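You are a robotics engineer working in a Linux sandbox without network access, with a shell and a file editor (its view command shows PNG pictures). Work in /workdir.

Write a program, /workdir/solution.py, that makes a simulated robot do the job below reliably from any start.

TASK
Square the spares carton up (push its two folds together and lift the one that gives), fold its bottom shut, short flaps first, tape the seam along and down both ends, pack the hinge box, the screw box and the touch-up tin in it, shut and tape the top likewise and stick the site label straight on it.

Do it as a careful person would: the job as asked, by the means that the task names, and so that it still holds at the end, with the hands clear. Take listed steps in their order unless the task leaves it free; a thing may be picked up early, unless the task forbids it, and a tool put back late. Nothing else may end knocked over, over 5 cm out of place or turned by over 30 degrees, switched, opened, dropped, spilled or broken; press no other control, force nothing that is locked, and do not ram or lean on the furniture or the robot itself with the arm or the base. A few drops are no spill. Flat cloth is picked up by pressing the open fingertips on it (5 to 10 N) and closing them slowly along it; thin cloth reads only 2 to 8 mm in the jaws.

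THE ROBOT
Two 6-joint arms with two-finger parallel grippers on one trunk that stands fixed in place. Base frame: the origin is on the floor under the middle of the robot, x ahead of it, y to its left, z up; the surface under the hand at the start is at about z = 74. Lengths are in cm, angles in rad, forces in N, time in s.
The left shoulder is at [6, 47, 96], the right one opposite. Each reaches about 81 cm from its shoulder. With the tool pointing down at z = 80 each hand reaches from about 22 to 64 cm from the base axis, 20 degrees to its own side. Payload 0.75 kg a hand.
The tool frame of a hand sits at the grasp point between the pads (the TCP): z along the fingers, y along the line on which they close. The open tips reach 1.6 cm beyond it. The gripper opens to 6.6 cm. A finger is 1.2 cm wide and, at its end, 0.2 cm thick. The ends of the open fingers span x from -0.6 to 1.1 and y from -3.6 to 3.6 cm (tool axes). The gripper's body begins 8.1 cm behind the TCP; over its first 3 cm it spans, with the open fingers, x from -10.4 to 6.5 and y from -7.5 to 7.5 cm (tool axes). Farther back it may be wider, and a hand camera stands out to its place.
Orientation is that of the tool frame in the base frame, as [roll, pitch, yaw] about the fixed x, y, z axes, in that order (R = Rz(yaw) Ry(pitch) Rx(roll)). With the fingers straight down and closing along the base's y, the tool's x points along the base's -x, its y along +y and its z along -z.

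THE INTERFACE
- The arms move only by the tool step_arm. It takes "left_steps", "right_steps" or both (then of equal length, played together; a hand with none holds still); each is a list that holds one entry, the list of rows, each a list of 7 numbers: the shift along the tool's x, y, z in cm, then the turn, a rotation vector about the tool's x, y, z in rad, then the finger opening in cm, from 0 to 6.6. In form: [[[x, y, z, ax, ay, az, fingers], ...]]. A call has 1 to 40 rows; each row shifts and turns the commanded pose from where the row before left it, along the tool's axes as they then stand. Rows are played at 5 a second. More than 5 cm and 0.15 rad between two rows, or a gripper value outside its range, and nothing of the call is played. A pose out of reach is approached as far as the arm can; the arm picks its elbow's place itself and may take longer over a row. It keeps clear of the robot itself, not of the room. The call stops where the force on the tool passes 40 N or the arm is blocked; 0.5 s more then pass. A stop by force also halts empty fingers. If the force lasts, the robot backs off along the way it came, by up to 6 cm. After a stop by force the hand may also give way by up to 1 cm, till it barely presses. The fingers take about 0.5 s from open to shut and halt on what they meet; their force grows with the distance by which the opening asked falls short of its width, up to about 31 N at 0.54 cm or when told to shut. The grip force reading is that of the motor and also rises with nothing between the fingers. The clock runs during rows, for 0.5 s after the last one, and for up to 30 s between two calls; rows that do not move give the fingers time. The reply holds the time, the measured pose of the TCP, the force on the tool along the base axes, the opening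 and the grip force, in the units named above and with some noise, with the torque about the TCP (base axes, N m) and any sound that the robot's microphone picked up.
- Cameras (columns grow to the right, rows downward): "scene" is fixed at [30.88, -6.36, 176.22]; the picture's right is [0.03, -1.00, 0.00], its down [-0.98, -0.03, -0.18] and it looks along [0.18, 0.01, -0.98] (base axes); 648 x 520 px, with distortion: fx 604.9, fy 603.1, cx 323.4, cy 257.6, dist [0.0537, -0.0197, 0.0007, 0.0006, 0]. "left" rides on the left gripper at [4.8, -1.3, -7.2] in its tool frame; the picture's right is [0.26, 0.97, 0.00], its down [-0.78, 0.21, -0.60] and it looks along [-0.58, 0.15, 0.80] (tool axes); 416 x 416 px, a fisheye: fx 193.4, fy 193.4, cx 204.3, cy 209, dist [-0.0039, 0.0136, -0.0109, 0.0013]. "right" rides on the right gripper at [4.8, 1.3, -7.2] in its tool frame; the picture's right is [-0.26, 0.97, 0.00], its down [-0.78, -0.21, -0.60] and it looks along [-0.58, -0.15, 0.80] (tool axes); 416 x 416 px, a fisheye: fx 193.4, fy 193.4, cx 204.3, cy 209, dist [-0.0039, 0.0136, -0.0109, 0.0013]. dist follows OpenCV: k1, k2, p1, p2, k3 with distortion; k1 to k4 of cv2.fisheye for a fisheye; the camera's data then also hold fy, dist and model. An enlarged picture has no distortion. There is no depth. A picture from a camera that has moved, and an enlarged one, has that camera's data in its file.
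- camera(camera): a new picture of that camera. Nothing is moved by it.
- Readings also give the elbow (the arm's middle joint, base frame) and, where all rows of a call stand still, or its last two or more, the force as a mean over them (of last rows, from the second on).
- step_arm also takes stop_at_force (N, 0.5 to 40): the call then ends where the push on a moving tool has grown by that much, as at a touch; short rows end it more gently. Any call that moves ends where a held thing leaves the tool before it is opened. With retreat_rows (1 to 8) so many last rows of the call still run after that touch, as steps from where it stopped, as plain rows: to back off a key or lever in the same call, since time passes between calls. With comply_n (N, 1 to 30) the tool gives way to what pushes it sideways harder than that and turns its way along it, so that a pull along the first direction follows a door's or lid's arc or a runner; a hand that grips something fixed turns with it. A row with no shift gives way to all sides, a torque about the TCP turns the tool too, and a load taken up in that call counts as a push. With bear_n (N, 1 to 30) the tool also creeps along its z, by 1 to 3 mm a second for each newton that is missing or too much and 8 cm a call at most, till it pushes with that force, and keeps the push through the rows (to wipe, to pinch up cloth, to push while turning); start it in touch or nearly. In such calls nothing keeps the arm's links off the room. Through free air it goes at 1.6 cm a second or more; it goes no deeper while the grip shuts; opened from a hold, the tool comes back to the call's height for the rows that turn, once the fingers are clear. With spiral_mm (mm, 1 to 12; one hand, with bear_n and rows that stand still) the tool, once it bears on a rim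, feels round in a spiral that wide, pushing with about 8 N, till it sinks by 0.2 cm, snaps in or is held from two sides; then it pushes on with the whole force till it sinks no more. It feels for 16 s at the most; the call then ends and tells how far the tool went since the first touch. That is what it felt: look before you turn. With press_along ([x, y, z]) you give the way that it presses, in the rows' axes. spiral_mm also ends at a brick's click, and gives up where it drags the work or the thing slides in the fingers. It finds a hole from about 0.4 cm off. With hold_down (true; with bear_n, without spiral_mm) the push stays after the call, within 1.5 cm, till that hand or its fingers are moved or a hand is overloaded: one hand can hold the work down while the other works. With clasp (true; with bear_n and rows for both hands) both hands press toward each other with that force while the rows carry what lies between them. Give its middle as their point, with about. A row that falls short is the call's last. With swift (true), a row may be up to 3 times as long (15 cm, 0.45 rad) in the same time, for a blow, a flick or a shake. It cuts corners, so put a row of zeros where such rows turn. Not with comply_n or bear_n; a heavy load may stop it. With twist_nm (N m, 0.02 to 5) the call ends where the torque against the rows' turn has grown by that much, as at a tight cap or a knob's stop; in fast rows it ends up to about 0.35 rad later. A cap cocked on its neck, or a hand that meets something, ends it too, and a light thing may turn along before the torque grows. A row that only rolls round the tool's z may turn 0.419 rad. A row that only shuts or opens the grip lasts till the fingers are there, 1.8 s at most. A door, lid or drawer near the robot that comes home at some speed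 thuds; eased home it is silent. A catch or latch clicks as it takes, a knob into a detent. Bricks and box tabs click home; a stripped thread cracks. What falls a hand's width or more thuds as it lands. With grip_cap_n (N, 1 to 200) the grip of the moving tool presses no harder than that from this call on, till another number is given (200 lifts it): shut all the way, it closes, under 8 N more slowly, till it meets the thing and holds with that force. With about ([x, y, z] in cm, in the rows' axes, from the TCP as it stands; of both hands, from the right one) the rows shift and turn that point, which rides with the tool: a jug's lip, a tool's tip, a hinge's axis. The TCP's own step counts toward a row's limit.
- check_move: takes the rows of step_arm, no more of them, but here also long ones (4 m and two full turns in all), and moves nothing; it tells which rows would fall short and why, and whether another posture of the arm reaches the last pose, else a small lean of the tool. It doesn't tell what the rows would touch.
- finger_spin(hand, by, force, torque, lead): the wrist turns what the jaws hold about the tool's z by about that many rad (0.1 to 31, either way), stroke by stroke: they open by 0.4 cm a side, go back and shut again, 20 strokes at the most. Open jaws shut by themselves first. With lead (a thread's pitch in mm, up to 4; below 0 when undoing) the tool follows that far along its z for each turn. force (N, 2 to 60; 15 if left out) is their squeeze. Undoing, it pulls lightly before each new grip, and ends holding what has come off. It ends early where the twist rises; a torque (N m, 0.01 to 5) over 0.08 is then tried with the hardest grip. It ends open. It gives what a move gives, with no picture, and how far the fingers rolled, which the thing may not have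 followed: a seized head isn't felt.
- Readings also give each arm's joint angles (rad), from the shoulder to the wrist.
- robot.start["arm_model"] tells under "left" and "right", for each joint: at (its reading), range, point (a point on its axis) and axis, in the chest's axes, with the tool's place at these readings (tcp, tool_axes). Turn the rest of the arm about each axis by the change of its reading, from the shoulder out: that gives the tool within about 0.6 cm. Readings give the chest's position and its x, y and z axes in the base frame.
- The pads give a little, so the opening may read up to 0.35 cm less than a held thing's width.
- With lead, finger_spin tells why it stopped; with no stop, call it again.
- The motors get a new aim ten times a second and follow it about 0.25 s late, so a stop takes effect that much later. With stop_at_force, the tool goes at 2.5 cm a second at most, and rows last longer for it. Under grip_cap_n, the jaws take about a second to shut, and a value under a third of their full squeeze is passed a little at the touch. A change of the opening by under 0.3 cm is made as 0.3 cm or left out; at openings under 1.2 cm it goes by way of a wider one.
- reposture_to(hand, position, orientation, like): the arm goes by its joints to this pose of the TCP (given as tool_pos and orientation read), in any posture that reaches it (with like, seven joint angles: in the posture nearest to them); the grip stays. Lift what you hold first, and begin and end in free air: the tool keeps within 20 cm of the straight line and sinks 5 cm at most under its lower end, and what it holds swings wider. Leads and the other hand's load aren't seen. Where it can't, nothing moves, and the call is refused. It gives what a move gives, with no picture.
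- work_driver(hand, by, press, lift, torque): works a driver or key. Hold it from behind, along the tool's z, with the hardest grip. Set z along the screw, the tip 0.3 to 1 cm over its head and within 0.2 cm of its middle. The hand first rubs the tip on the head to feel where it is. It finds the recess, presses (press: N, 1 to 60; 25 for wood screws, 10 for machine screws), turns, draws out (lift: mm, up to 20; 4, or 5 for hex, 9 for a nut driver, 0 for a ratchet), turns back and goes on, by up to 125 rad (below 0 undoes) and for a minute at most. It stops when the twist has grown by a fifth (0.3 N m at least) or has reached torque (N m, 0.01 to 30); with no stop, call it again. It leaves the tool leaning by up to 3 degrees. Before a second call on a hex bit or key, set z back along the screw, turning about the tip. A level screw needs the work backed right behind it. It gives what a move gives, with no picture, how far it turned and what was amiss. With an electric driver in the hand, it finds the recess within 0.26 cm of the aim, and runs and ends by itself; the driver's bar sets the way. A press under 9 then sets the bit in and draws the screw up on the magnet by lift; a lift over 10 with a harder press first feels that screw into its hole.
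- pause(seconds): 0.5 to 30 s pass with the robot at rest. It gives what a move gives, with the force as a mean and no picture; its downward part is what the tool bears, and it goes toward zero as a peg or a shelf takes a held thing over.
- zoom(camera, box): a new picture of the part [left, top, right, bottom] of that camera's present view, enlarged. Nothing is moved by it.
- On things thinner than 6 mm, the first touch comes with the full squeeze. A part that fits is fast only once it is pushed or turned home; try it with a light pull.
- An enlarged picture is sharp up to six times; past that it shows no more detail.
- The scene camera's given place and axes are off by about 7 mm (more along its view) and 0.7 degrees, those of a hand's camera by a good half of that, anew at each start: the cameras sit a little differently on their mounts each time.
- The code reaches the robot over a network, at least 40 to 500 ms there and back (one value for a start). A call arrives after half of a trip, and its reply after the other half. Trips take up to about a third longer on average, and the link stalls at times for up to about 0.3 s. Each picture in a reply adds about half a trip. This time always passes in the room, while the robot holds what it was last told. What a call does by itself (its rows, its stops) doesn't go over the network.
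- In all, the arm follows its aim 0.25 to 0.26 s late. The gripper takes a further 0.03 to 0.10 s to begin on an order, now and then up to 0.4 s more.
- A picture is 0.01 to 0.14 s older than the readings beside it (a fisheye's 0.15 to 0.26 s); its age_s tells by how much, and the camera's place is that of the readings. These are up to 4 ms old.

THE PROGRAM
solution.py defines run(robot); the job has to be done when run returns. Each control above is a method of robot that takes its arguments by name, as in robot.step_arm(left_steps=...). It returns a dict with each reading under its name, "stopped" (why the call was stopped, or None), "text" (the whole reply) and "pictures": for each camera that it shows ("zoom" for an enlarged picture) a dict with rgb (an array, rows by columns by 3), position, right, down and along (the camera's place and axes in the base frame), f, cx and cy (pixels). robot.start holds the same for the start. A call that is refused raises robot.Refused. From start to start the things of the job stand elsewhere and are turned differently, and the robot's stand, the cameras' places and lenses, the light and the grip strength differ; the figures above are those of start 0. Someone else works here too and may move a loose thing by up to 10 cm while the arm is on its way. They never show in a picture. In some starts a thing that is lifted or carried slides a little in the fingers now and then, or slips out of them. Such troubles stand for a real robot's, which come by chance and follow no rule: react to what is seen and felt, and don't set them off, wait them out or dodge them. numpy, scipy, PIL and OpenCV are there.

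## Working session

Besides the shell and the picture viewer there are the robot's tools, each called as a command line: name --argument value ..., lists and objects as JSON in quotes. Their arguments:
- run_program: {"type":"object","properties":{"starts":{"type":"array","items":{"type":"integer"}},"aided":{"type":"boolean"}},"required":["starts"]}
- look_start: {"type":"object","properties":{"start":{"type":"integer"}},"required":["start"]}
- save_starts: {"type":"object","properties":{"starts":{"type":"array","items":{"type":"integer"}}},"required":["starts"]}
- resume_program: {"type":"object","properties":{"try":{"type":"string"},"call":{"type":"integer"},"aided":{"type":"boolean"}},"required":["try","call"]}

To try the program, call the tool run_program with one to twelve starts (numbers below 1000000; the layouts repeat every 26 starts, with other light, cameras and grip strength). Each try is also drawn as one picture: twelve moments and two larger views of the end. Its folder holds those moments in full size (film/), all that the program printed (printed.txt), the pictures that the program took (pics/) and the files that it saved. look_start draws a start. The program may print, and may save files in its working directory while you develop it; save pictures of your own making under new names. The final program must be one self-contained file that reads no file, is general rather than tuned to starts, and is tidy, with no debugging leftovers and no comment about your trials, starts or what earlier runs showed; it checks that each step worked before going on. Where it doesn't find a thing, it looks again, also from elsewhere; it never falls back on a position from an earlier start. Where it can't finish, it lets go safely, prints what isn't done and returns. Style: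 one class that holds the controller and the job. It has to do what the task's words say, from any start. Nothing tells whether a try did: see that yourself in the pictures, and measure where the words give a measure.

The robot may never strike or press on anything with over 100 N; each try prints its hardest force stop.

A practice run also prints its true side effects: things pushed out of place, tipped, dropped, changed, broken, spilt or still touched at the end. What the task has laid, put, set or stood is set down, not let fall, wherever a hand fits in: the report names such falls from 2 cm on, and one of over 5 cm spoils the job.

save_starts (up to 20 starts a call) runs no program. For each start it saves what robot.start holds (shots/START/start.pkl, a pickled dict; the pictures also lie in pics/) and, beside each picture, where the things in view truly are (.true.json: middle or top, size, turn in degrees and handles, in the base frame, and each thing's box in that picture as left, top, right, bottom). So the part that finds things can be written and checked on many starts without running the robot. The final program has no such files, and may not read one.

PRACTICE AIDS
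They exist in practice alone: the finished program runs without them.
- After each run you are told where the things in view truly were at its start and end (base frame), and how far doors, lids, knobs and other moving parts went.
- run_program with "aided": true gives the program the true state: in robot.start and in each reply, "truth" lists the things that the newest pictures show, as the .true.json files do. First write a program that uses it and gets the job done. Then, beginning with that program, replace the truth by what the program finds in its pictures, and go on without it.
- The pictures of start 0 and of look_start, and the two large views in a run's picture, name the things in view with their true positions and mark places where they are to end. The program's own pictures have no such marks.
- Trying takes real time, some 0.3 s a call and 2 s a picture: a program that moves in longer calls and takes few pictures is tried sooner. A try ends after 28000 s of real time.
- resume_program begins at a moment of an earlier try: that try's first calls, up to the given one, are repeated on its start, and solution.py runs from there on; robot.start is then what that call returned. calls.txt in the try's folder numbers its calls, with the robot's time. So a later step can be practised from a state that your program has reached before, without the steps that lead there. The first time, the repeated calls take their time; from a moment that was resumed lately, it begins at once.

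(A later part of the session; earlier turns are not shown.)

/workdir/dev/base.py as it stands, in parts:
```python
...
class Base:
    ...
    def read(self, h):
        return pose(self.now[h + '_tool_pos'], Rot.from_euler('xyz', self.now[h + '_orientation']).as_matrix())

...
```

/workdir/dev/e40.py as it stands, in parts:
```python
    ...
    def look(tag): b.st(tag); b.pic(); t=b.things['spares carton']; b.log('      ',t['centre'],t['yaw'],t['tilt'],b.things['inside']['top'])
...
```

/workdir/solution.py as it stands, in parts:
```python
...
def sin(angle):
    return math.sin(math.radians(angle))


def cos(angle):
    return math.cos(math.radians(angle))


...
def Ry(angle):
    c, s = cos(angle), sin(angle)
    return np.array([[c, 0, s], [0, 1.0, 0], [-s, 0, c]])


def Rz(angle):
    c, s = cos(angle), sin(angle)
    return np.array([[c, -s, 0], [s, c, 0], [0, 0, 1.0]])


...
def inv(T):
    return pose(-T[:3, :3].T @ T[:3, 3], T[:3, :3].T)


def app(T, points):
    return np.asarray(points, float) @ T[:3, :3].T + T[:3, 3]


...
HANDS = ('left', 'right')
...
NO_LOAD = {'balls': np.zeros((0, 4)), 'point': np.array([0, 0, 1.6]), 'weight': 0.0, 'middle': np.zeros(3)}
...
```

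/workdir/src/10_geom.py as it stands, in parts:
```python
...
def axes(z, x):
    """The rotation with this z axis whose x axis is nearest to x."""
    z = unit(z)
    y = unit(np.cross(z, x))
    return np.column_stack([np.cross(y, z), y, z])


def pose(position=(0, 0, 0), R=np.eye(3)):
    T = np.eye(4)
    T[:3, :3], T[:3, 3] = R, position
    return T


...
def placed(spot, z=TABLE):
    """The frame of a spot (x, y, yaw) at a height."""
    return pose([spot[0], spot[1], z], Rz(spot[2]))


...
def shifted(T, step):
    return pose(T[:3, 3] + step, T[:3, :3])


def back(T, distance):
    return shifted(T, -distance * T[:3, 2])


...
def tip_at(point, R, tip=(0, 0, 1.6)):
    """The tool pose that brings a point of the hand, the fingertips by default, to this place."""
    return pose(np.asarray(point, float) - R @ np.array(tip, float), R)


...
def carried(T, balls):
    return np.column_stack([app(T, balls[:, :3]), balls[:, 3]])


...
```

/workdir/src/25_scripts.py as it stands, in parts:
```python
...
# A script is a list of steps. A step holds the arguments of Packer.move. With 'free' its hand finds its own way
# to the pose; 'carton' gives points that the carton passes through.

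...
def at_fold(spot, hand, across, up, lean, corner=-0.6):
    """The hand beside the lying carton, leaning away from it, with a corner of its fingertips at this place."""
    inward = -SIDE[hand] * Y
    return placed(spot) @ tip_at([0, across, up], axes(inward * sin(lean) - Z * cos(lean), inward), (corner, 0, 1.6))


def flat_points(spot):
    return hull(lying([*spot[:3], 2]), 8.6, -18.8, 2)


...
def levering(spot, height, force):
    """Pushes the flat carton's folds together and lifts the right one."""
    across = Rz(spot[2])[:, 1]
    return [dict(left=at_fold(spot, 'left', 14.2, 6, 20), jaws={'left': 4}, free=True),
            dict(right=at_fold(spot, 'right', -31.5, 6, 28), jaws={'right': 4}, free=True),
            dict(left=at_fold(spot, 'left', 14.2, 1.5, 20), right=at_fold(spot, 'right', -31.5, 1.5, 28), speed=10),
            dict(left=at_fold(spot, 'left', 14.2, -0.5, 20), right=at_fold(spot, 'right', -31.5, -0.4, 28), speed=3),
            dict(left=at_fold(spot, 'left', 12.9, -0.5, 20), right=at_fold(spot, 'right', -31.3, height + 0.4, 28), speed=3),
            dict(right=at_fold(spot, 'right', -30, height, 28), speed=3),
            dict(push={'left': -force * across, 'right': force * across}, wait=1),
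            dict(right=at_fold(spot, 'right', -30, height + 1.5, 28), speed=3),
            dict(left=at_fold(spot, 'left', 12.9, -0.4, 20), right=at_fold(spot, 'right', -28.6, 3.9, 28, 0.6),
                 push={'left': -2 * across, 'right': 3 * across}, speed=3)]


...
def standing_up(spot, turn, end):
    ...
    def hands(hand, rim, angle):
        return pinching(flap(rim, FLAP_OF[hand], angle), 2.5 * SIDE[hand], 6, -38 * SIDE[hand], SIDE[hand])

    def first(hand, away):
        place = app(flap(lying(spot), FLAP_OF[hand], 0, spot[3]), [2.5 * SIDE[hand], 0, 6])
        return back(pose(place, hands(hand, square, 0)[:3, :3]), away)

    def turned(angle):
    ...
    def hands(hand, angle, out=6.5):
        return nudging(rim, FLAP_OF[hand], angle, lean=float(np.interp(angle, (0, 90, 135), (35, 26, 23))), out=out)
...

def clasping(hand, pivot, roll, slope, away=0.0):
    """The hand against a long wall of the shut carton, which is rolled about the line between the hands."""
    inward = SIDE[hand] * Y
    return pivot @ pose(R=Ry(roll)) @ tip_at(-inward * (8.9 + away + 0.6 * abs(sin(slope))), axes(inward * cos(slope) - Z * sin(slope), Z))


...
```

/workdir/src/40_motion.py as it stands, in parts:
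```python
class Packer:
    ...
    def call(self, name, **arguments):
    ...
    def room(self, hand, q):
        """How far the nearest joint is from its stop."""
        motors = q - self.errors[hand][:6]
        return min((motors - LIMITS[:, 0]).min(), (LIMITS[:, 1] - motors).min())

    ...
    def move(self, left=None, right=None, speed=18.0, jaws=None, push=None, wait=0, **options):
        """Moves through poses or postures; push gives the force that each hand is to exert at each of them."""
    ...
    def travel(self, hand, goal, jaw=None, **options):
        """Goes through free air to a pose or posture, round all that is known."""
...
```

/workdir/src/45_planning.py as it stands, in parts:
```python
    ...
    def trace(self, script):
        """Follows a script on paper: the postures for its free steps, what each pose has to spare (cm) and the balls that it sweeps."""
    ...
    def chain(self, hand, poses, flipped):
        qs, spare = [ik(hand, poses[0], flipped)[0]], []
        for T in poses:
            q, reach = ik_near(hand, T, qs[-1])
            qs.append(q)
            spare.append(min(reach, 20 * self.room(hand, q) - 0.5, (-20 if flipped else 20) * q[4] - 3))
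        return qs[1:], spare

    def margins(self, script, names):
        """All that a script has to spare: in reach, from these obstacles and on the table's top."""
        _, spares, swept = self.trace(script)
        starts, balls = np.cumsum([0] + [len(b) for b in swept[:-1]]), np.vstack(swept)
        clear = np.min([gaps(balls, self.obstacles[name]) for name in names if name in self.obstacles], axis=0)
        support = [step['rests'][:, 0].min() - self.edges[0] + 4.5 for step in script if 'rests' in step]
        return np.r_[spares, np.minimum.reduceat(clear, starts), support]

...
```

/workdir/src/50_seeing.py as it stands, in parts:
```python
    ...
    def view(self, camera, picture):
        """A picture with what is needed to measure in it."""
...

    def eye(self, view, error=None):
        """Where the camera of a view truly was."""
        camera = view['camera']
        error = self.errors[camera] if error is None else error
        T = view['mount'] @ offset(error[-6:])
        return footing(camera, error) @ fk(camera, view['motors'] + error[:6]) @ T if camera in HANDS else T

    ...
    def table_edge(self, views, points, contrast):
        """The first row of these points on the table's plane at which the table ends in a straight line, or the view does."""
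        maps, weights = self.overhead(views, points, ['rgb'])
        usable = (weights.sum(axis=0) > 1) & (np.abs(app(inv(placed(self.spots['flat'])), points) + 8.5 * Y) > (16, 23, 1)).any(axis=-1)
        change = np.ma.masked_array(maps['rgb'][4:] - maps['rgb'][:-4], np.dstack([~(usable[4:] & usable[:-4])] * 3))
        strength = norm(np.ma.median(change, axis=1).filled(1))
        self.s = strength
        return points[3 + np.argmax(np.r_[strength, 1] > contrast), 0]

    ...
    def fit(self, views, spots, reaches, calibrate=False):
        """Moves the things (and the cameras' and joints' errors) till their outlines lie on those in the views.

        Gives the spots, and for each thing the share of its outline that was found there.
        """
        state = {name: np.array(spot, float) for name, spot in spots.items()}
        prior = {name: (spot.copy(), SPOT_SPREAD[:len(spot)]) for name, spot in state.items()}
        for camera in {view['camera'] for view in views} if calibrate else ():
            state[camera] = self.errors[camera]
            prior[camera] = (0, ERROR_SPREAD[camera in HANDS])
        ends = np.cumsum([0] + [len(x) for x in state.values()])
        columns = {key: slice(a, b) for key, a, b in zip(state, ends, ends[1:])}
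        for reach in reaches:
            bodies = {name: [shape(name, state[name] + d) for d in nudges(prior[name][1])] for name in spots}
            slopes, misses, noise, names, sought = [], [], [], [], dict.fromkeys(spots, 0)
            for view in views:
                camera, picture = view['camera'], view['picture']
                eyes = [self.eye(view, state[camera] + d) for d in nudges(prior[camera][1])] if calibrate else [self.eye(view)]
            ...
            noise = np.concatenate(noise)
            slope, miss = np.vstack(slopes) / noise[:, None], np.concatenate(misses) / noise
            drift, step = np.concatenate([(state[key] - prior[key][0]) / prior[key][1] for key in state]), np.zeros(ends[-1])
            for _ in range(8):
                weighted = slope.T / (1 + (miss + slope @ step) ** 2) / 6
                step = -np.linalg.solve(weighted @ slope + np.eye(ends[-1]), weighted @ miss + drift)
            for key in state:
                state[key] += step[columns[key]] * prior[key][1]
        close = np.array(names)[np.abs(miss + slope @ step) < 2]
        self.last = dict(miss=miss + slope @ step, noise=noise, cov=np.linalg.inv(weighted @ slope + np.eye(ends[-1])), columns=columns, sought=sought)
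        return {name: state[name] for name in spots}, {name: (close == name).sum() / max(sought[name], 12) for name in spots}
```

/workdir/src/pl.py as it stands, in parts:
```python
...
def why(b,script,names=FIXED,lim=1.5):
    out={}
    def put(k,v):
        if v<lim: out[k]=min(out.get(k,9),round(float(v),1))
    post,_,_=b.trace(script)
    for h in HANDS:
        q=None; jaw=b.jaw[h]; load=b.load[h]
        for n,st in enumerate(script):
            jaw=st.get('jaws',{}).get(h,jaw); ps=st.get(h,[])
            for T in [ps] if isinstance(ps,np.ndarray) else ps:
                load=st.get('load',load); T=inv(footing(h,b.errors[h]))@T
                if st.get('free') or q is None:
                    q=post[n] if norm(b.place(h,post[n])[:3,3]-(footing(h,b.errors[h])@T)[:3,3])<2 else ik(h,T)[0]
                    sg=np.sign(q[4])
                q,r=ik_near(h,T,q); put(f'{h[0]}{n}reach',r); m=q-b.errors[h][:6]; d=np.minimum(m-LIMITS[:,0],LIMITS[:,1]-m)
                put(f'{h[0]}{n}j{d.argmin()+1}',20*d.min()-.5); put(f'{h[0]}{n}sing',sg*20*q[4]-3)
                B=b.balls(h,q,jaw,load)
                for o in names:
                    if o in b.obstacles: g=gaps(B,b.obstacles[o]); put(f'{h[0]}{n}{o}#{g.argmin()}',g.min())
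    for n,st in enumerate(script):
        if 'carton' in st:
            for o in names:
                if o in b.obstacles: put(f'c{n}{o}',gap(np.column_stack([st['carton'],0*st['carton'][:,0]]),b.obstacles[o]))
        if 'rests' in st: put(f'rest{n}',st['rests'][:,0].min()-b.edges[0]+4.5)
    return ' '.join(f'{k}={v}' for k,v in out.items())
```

```bash
cd /workdir/src && python3 - <<'E'
s=open('25_scripts.py').read()
s=s.replace("return placed(spot) @ tip_at([0, across, up], axes(inward","return placed(spot) @ tip_at([-1.5, across, up], axes(inward")
s=s.replace("""        return back(pose(place, hands(hand, square, 0)[:3, :3]), away)
""","""        return back(pose(place, hands(hand, square, 0)[:3, :3]), away) @ pose(R=Ry(2.5 * away))
""")
open('25_scripts.py','w').write(s)
s=open('45_planning.py').read()
s=s.replace("min(reach, 20 * self.room(hand, q) - 0.5,","min(reach + 0.3, 25 * self.room(hand, q),").replace("self.edges[0] + 4.5","self.edges[0] + 3.5")
open('45_planning.py','w').write(s)
s=open('pl.py').read()
s=s.replace("reach',r)","reach',r+.3)").replace("20*d.min()-.5","25*d.min()").replace("b.edges[0]+4.5","b.edges[0]+3.5")
open('pl.py','w').write(s)
E
(python3 /tmp/p1.py 0 1 2 3 4 5 6 7 8 9 10 11 12 > /tmp/o1 &  python3 /tmp/p1.py 13 14 15 16 17 18 19 20 21 22 23 24 25 > /tmp/o2; wait; cat /tmp/o1 /tmp/o2)
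```

```text
0 e30.25 W[ 43 -11 161] W2[ 44 -10 158] S[ 44 -15 -3] Y[37 0 90 38 -2 1] F[ 41 -10 180] Y2[40 -2 90]
1 e23.75 W[ 42 -11 160] W2[ 44 -10 158] S[ 44 -21  5] <<l17plate#18=0.4>> Y[34 1 84 34 1 5] <<r1j6=-0.9>> F[ 39 -9 177] Y2[40 -2 90]
2 e25.25 W[ 42 -11 160] W2[ 44 -11 146] S[43 -4 -4] <<l9label#10=0.1 r17plate#18=-0.1>> Y[37 -2 91 38 -2 1] F[ 40 -10 179] Y2[40 -2 90]
3 e25.5 W[ 42 -11 160] W2[ 44 -10 158] S[45 -9 -7] Y[37 -2 91 38 -2 1] F[ 40 -10 180] Y2[40 -2 90]
4 e24.25 W[ 42 -11 160] W2[ 44 -10 158] S[ 45 -11 -7] Y[37 -2 91 38 -2 1] F[ 40 -10 180] Y2[40 -2 90]
5 e25.0 W[ 42 -11 160] W2[ 41 -13 146] S[ 43 -14 -1] <<r17plate#18=0.3>> Y[37 -3 92 39 -5 2] F[ 39 -10 184] Y2[39 -5 90]
6 e25.0 W[ 42 -11 160] W2[ 43 -10 155] S[ 45 -15 -8] Y[37 -2 91 38 -2 1] F[ 40 -10 180] Y2[40 -2 90]
7 e24.25 W[ 42 -11 160] W2[ 44 -10 158] S[ 43 -10 -2] <<l9label#10=0.4 r17plate#18=0.1 c12label=-0.0>> Y[37 -2 91 36 -2 2] F[ 40 -10 180] Y2[39 -2 91]
8 e23.75 W[ 42 -11 160] W2[ 43 -10 156] S[ 41 -11 -8] <<l17plate#18=0.4 r17plate#18=-1.9>> Y[37 -3 92 38 -2 2] <<r1plate#17=-2.1>> F[ 39 -11 180] Y2[39 -3 89]
9 e24.5 W[ 42 -11 160] W2[ 44 -11 146] S[ 43 -20  4] <<l17plate#18=0.3>> Y[35 0 85 35 1 4] <<r1j6=-0.5>> F[ 36 -6 178] Y2[40 -2 90]
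10 e24.5 W[ 42 -11 160] W2[ 44 -10 158] S[43 -9 -4] <<l9label#10=-0.0 r3gun#4=0.3 r17plate#18=-0.2 c12label=-0.5>> Y[37 -2 91 37 -3 3] F[ 40 -10 180] Y2[39 -2 91]
11 e26.25 W[ 42 -11 160] W2[ 41 -13 145] S[45 -8 10] Y[37 1 89 35 1 4] F[ 40 -10 180] Y2[40 -2 90]
12 e35 W[ 47 -12 160] W2[ 48 -10 155] S[45 -8 13] Y[39 0 90 37 0 4] <<l5j5=-0.1 r5j5=0.2 rest3=-1.0>> F[ 47 -9 171] <<l1reach=0.2 l1j2=-2.5>> Y2[42 -2 90]
13 e35 W[ 47 -12 160] W2[ 48 -10 155] S[ 46 -13 -8] Y[39 0 90 38 -2 1] <<l5j5=-0.1 r5j5=0.1 rest3=-1.0>> F[ 46 -11 180] <<l1reach=0.2 l1j2=-2.5>> Y2[42 -2 90]
14 e24.25 W[ 42 -11 160] W2[ 44 -10 158] S[43 -9 -2] <<l9label#10=0.2 r17plate#18=0.5 c12label=-0.0>> Y[37 -2 91 36 -2 2] F[ 40 -10 180] Y2[39 -2 91]
15 e24.5 W[ 42 -11 160] W2[ 42 -10 148] S[ 45 -12 -15] <<r17plate#18=0.4>> Y[37 -2 91 38 -2 1] F[ 40 -10 179] Y2[40 -2 90]
16 e20.7 W[ 42 -11 160] W2[ 44 -10 158] S[ 45 -13 21] <<l17plate#18=0.2 c12label=-0.3>> Y[34 -4 98 39 -8 5] <<l1plate#17=0.4 r1j6=-0.8>> F[ 40 -10 180] Y2[39 -2 91]
17 e24.5 W[ 42 -11 160] W2[ 44 -10 158] S[ 45 -13 -9] Y[37 -2 91 38 -2 1] F[ 40 -10 180] Y2[40 -2 90]
18 e24.75 W[ 42 -11 160] W2[ 44 -10 158] S[45 -7 -7] Y[37 -2 91 38 -2 1] F[ 40 -10 180] Y2[40 -2 90]
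19 e20.7 W[ 42 -11 160] W2[ 45 -10 146] S[ 44 -12 11] <<l9label#10=0.3 l17plate#18=-0.1 r3gun#15=-0.4 r5gun#15=0.3 c12label=-2.5>> Y[36 -4 90 29 -8 11] <<l1plate#17=0.5>> F[ 38 -10 184] Y2[36 -3 95]
20 e32.25 W[ 45 -12 161] W2[ 46 -10 156] S[ 45 -11 -1] Y[38 0 90 38 -2 1] F[ 43 -10 180] Y2[40 -2 90]
21 e25.25 W[ 42 -11 160] W2[ 44 -10 158] S[ 43 -14 -3] <<l9label#10=0.0 r3gun#4=0.4 r17plate#18=-0.0 c12label=-0.2>> Y[37 -4 93 38 -7 2] F[ 40 -10 180] Y2[39 -2 91]
22 e23.5 W[ 42 -11 160] W2[ 44 -10 158] S[ 44 -20  6] Y[34 1 83 34 1 5] <<r1j6=-0.7>> F[ 39 -10 176] Y2[40 -2 90]
23 e26.75 W[ 42 -12 159] W2[ 44 -11 157] S[ 44 -18  2] <<c12label=-2.5>> Y[ 35 -1 87 30 -11  3] F[ 38 -12 179] Y2[39 -2 90]
24 e34.0 W[ 46 -12 159] W2[ 47 -10 159] S[45 -8 -2] Y[39 0 90 38 -2 1] <<l5j5=0.4 r5j5=0.5 rest3=-0.4>> F[ 45 -10 178] <<l1reach=0.4 l1j2=-1.5>> Y2[41 -2 90]
25 e29.5 W[ 42 -11 160] W2[ 44 -10 158] S[ 45 -12  0] Y[37 -2 91 38 -2 1] F[ 40 -10 180] Y2[40 -2 90]
```

```bash
cd /workdir/src && python3 - <<'E'
s=open('25_scripts.py').read()
s=s.replace("carton=","passes=").replace("""to the pose; 'carton' gives points that the carton passes through.""","""to the pose; 'passes' gives points that the work passes through, 'rests' those on which it comes to stand;
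# 'holding' names the hands that must then have card in their jaws, 'sound' what must be heard.""")
s=s.replace("""            dict(right=at_fold(spot, 'right', -30, height, 28), speed=3),""","""            dict(right=at_fold(spot, 'right', -30, height, 28), speed=3, passes=flat_points(spot)),""")
s=s.replace('''def clasping(''','''def taking(name, spot, hold, draw):
    """The left hand takes one of the goods with this hold and lifts it, after drawing it aside."""
    T = placed(spot) @ hold
    box = np.array(list(itertools.product(np.linspace(-0.5, 0.5, 5), (-0.5, 0.5), (0.5, 1)))) * GOODS[name]
    return [dict(left=shifted(T, 9 * Z), jaws={'left': 6.6}, free=True),
            dict(left=[shifted(T, 4 * Z), T], speed=8),
            dict(jaws={'left': 0}, wait=6, grip_cap_n=15),
            dict(left=[shifted(T, draw + 0.6 * Z), shifted(T, draw + 8 * Z)], speed=10, passes=app(placed(spot), box) + draw + 2 * Z)]


def goods_hold(along, turn, pitch):
    return pose([along, 0, 2.4], Rz(turn) @ axes(X * sin(pitch) - Z * cos(pitch), -X))


def goods_load(name, hold):
    length, width, height = GOODS[name]
    balls = np.array([(x, 0, height / 2, 0.58 * width) for x in np.linspace(width - length, length - width, 3) / 2])
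    return dict(NO_LOAD, balls=carried(inv(hold), balls), weight=1.5)


def setting_down(T, height):
    """The left hand lowers what it holds to this pose, lets go and draws back."""
    return [dict(left=shifted(T, height * Z), free=True),
            dict(left=shifted(T, 2 * Z), speed=10), dict(left=T, speed=4),
            dict(jaws={'left': 6.4}, wait=3),
            dict(left=[back(T, 3.5), shifted(back(T, 3.5), (height - 3) * Z)], speed=10)]


def peeling(spot, turn):
    """The left hand takes the label by the end that overhangs its feeder and draws it off."""
    def hand(away, up, short=0):
        return back(placed(spot, LABEL_HEIGHT) @ pose([-5.7 - away, 0, 0.5 + up], Rz(turn) @ axes(X * cos(20) - Z * sin(20), Y)), short)
    return [dict(left=hand(0, 0, 7), jaws={'left': 3}, free=True), dict(left=hand(0, 0), speed=5),
            dict(jaws={'left': 0}, wait=3, grip_cap_n=200),
            dict(left=[hand(2, 0.3), hand(5, 0.8), hand(9, 2), hand(12, 5), hand(12, 14)], speed=6)]


def clasping(''')
open('25_scripts.py','w').write(s)
for f in ('45_planning.py','pl.py'):
    s=open(f).read().replace("'carton'","'passes'"); open(f,'w').write(s)
s=open('45_planning.py').read()
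s+='''
    def choose(self, script, options, names):
        """The first of the options that leaves the script room enough, else the one that leaves most; and that room."""
        best = (None, -99)
        for option in options:
            best = max(best, (option, self.margins(script(*option), names).min()), key=lambda pair: pair[1])
            if best[1] > 0.8:
                break
        return best

    def play(self, script):
        postures, spares, _ = self.trace(script)
        if min(spares, default=1) < 0.6:
            raise RuntimeError('the work is out of reach')
        for number, step in enumerate(script):
            self.heard = ''
            if step.get('free'):
                hand = 'left' if 'left' in step else 'right'
                self.travel(hand, postures[number], step.get('jaws', {}).get(hand))
            else:
                self.move(**{key: value for key, value in step.items() if key not in ('passes', 'rests', 'holding', 'sound')})
            if any(not 0.05 < self.width(hand) < 0.9 for hand in step.get('holding', ())):
                raise RuntimeError('a flap is not in the jaws')
            if step.get('sound', '') not in self.heard:
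                raise RuntimeError('the tape did not ' + step['sound'])
'''
open('45_planning.py','w').write(s)
s=open('50_seeing.py').read()
s=s.replace("        self.s = strength\n","")
a=s.index("        self.last = dict("); b=s.index("        return {name: state[name] for name in spots}")
s=s[:a]+s[b:]
s=s.replace('''        close = np.array(names)''','''        for camera in state.keys() - spots.keys():
            if camera in HANDS:
                self.q[camera] = self.q[camera] + (state[camera] - self.errors[camera])[:6]
            self.errors[camera] = state[camera]
        close = np.array(names)''').replace("state[camera] = self.errors[camera]\n","state[camera] = self.errors[camera].copy()\n")
s=s.replace('''    def eye(self''','''    def look(self, camera):
        return self.view(camera, self.call('camera', camera=camera)['pictures'][camera])

    def eye(self''')
open('50_seeing.py','w').write(s)
E
grep -n "w[0-9]" ../runs/0{27,31,38}_start26/log.txt | grep -i "pinch\|grip" | cut -c1-220 | head; grep -n "shut\|pull" ../runs/056_start26/log.txt | cut -c1-160; grep -h "grip L" ../runs/010_start26/log.txt | cut -c1-140
```

```text
../runs/027_start26/log.txt:3:[69] pinched L p[36.9  3.3 80.2] e[-0.1 -0.1 -0.1] F[-2.  3.  2.] w0.28 R p[ 33.3 -20.8  80.1] e[ 0.1 -0.1 -0. ] F[-0. -1.  2.] w0.25
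../runs/031_start26/log.txt:1:[98] pinched L p[48.5  1.2 99. ] e[-0.1 -0.6 -0.3] F[-5.  5. -0.] w0.28 R p[31.7 -6.6 98.8] e[ 0.3 -0.2 -0.5] F[-1. -2.  2.] w0.24
3:[219] shut L p[54.8 12.7 82.6] e[ 0.  -0.3  0.6] F[-9.  6.  9.] w0.22
6:[221] pull 2 L p[52.5 12.7 82.7] e[-0.3 -0.3  0.4] F[ 4. -4. -5.] w0.0
9:[223] pull 5 L p[49.7 12.9 82.8] e[-0.1 -0.1  0.3] F[ 4. -4. -6.] w0.0
11:[225] pull 9 L p[45.6 12.9 83.4] e[-0.2 -0.1  0.4] F[ 3. -5. -5.] w0.0
13:[227] pull 13 L p[41.7 12.9 84.4] e[-0.1 -0.1  0.4] F[ 3. -5. -4.] w0.0
15:[230] pull 13 L p[41.5 12.7 96.2] e[-0.3 -0.3  0.2] F[ 0. -1. -4.] w0.0
[2] grip L p[33.3  8.8 76.5] e[-0.3  0.2  0.1] F[-0. -0.  3.] w5.0
[7] grip L p[45.9  9.3 76.1] e[-0.4  0.  -0.3] F[ 0. -1.  3.] w4.72
[12] grip L p[45.7 22.1 76.4] e[-0.2  0.1  0. ] F[ 1. -0.  4.] w5.14
```

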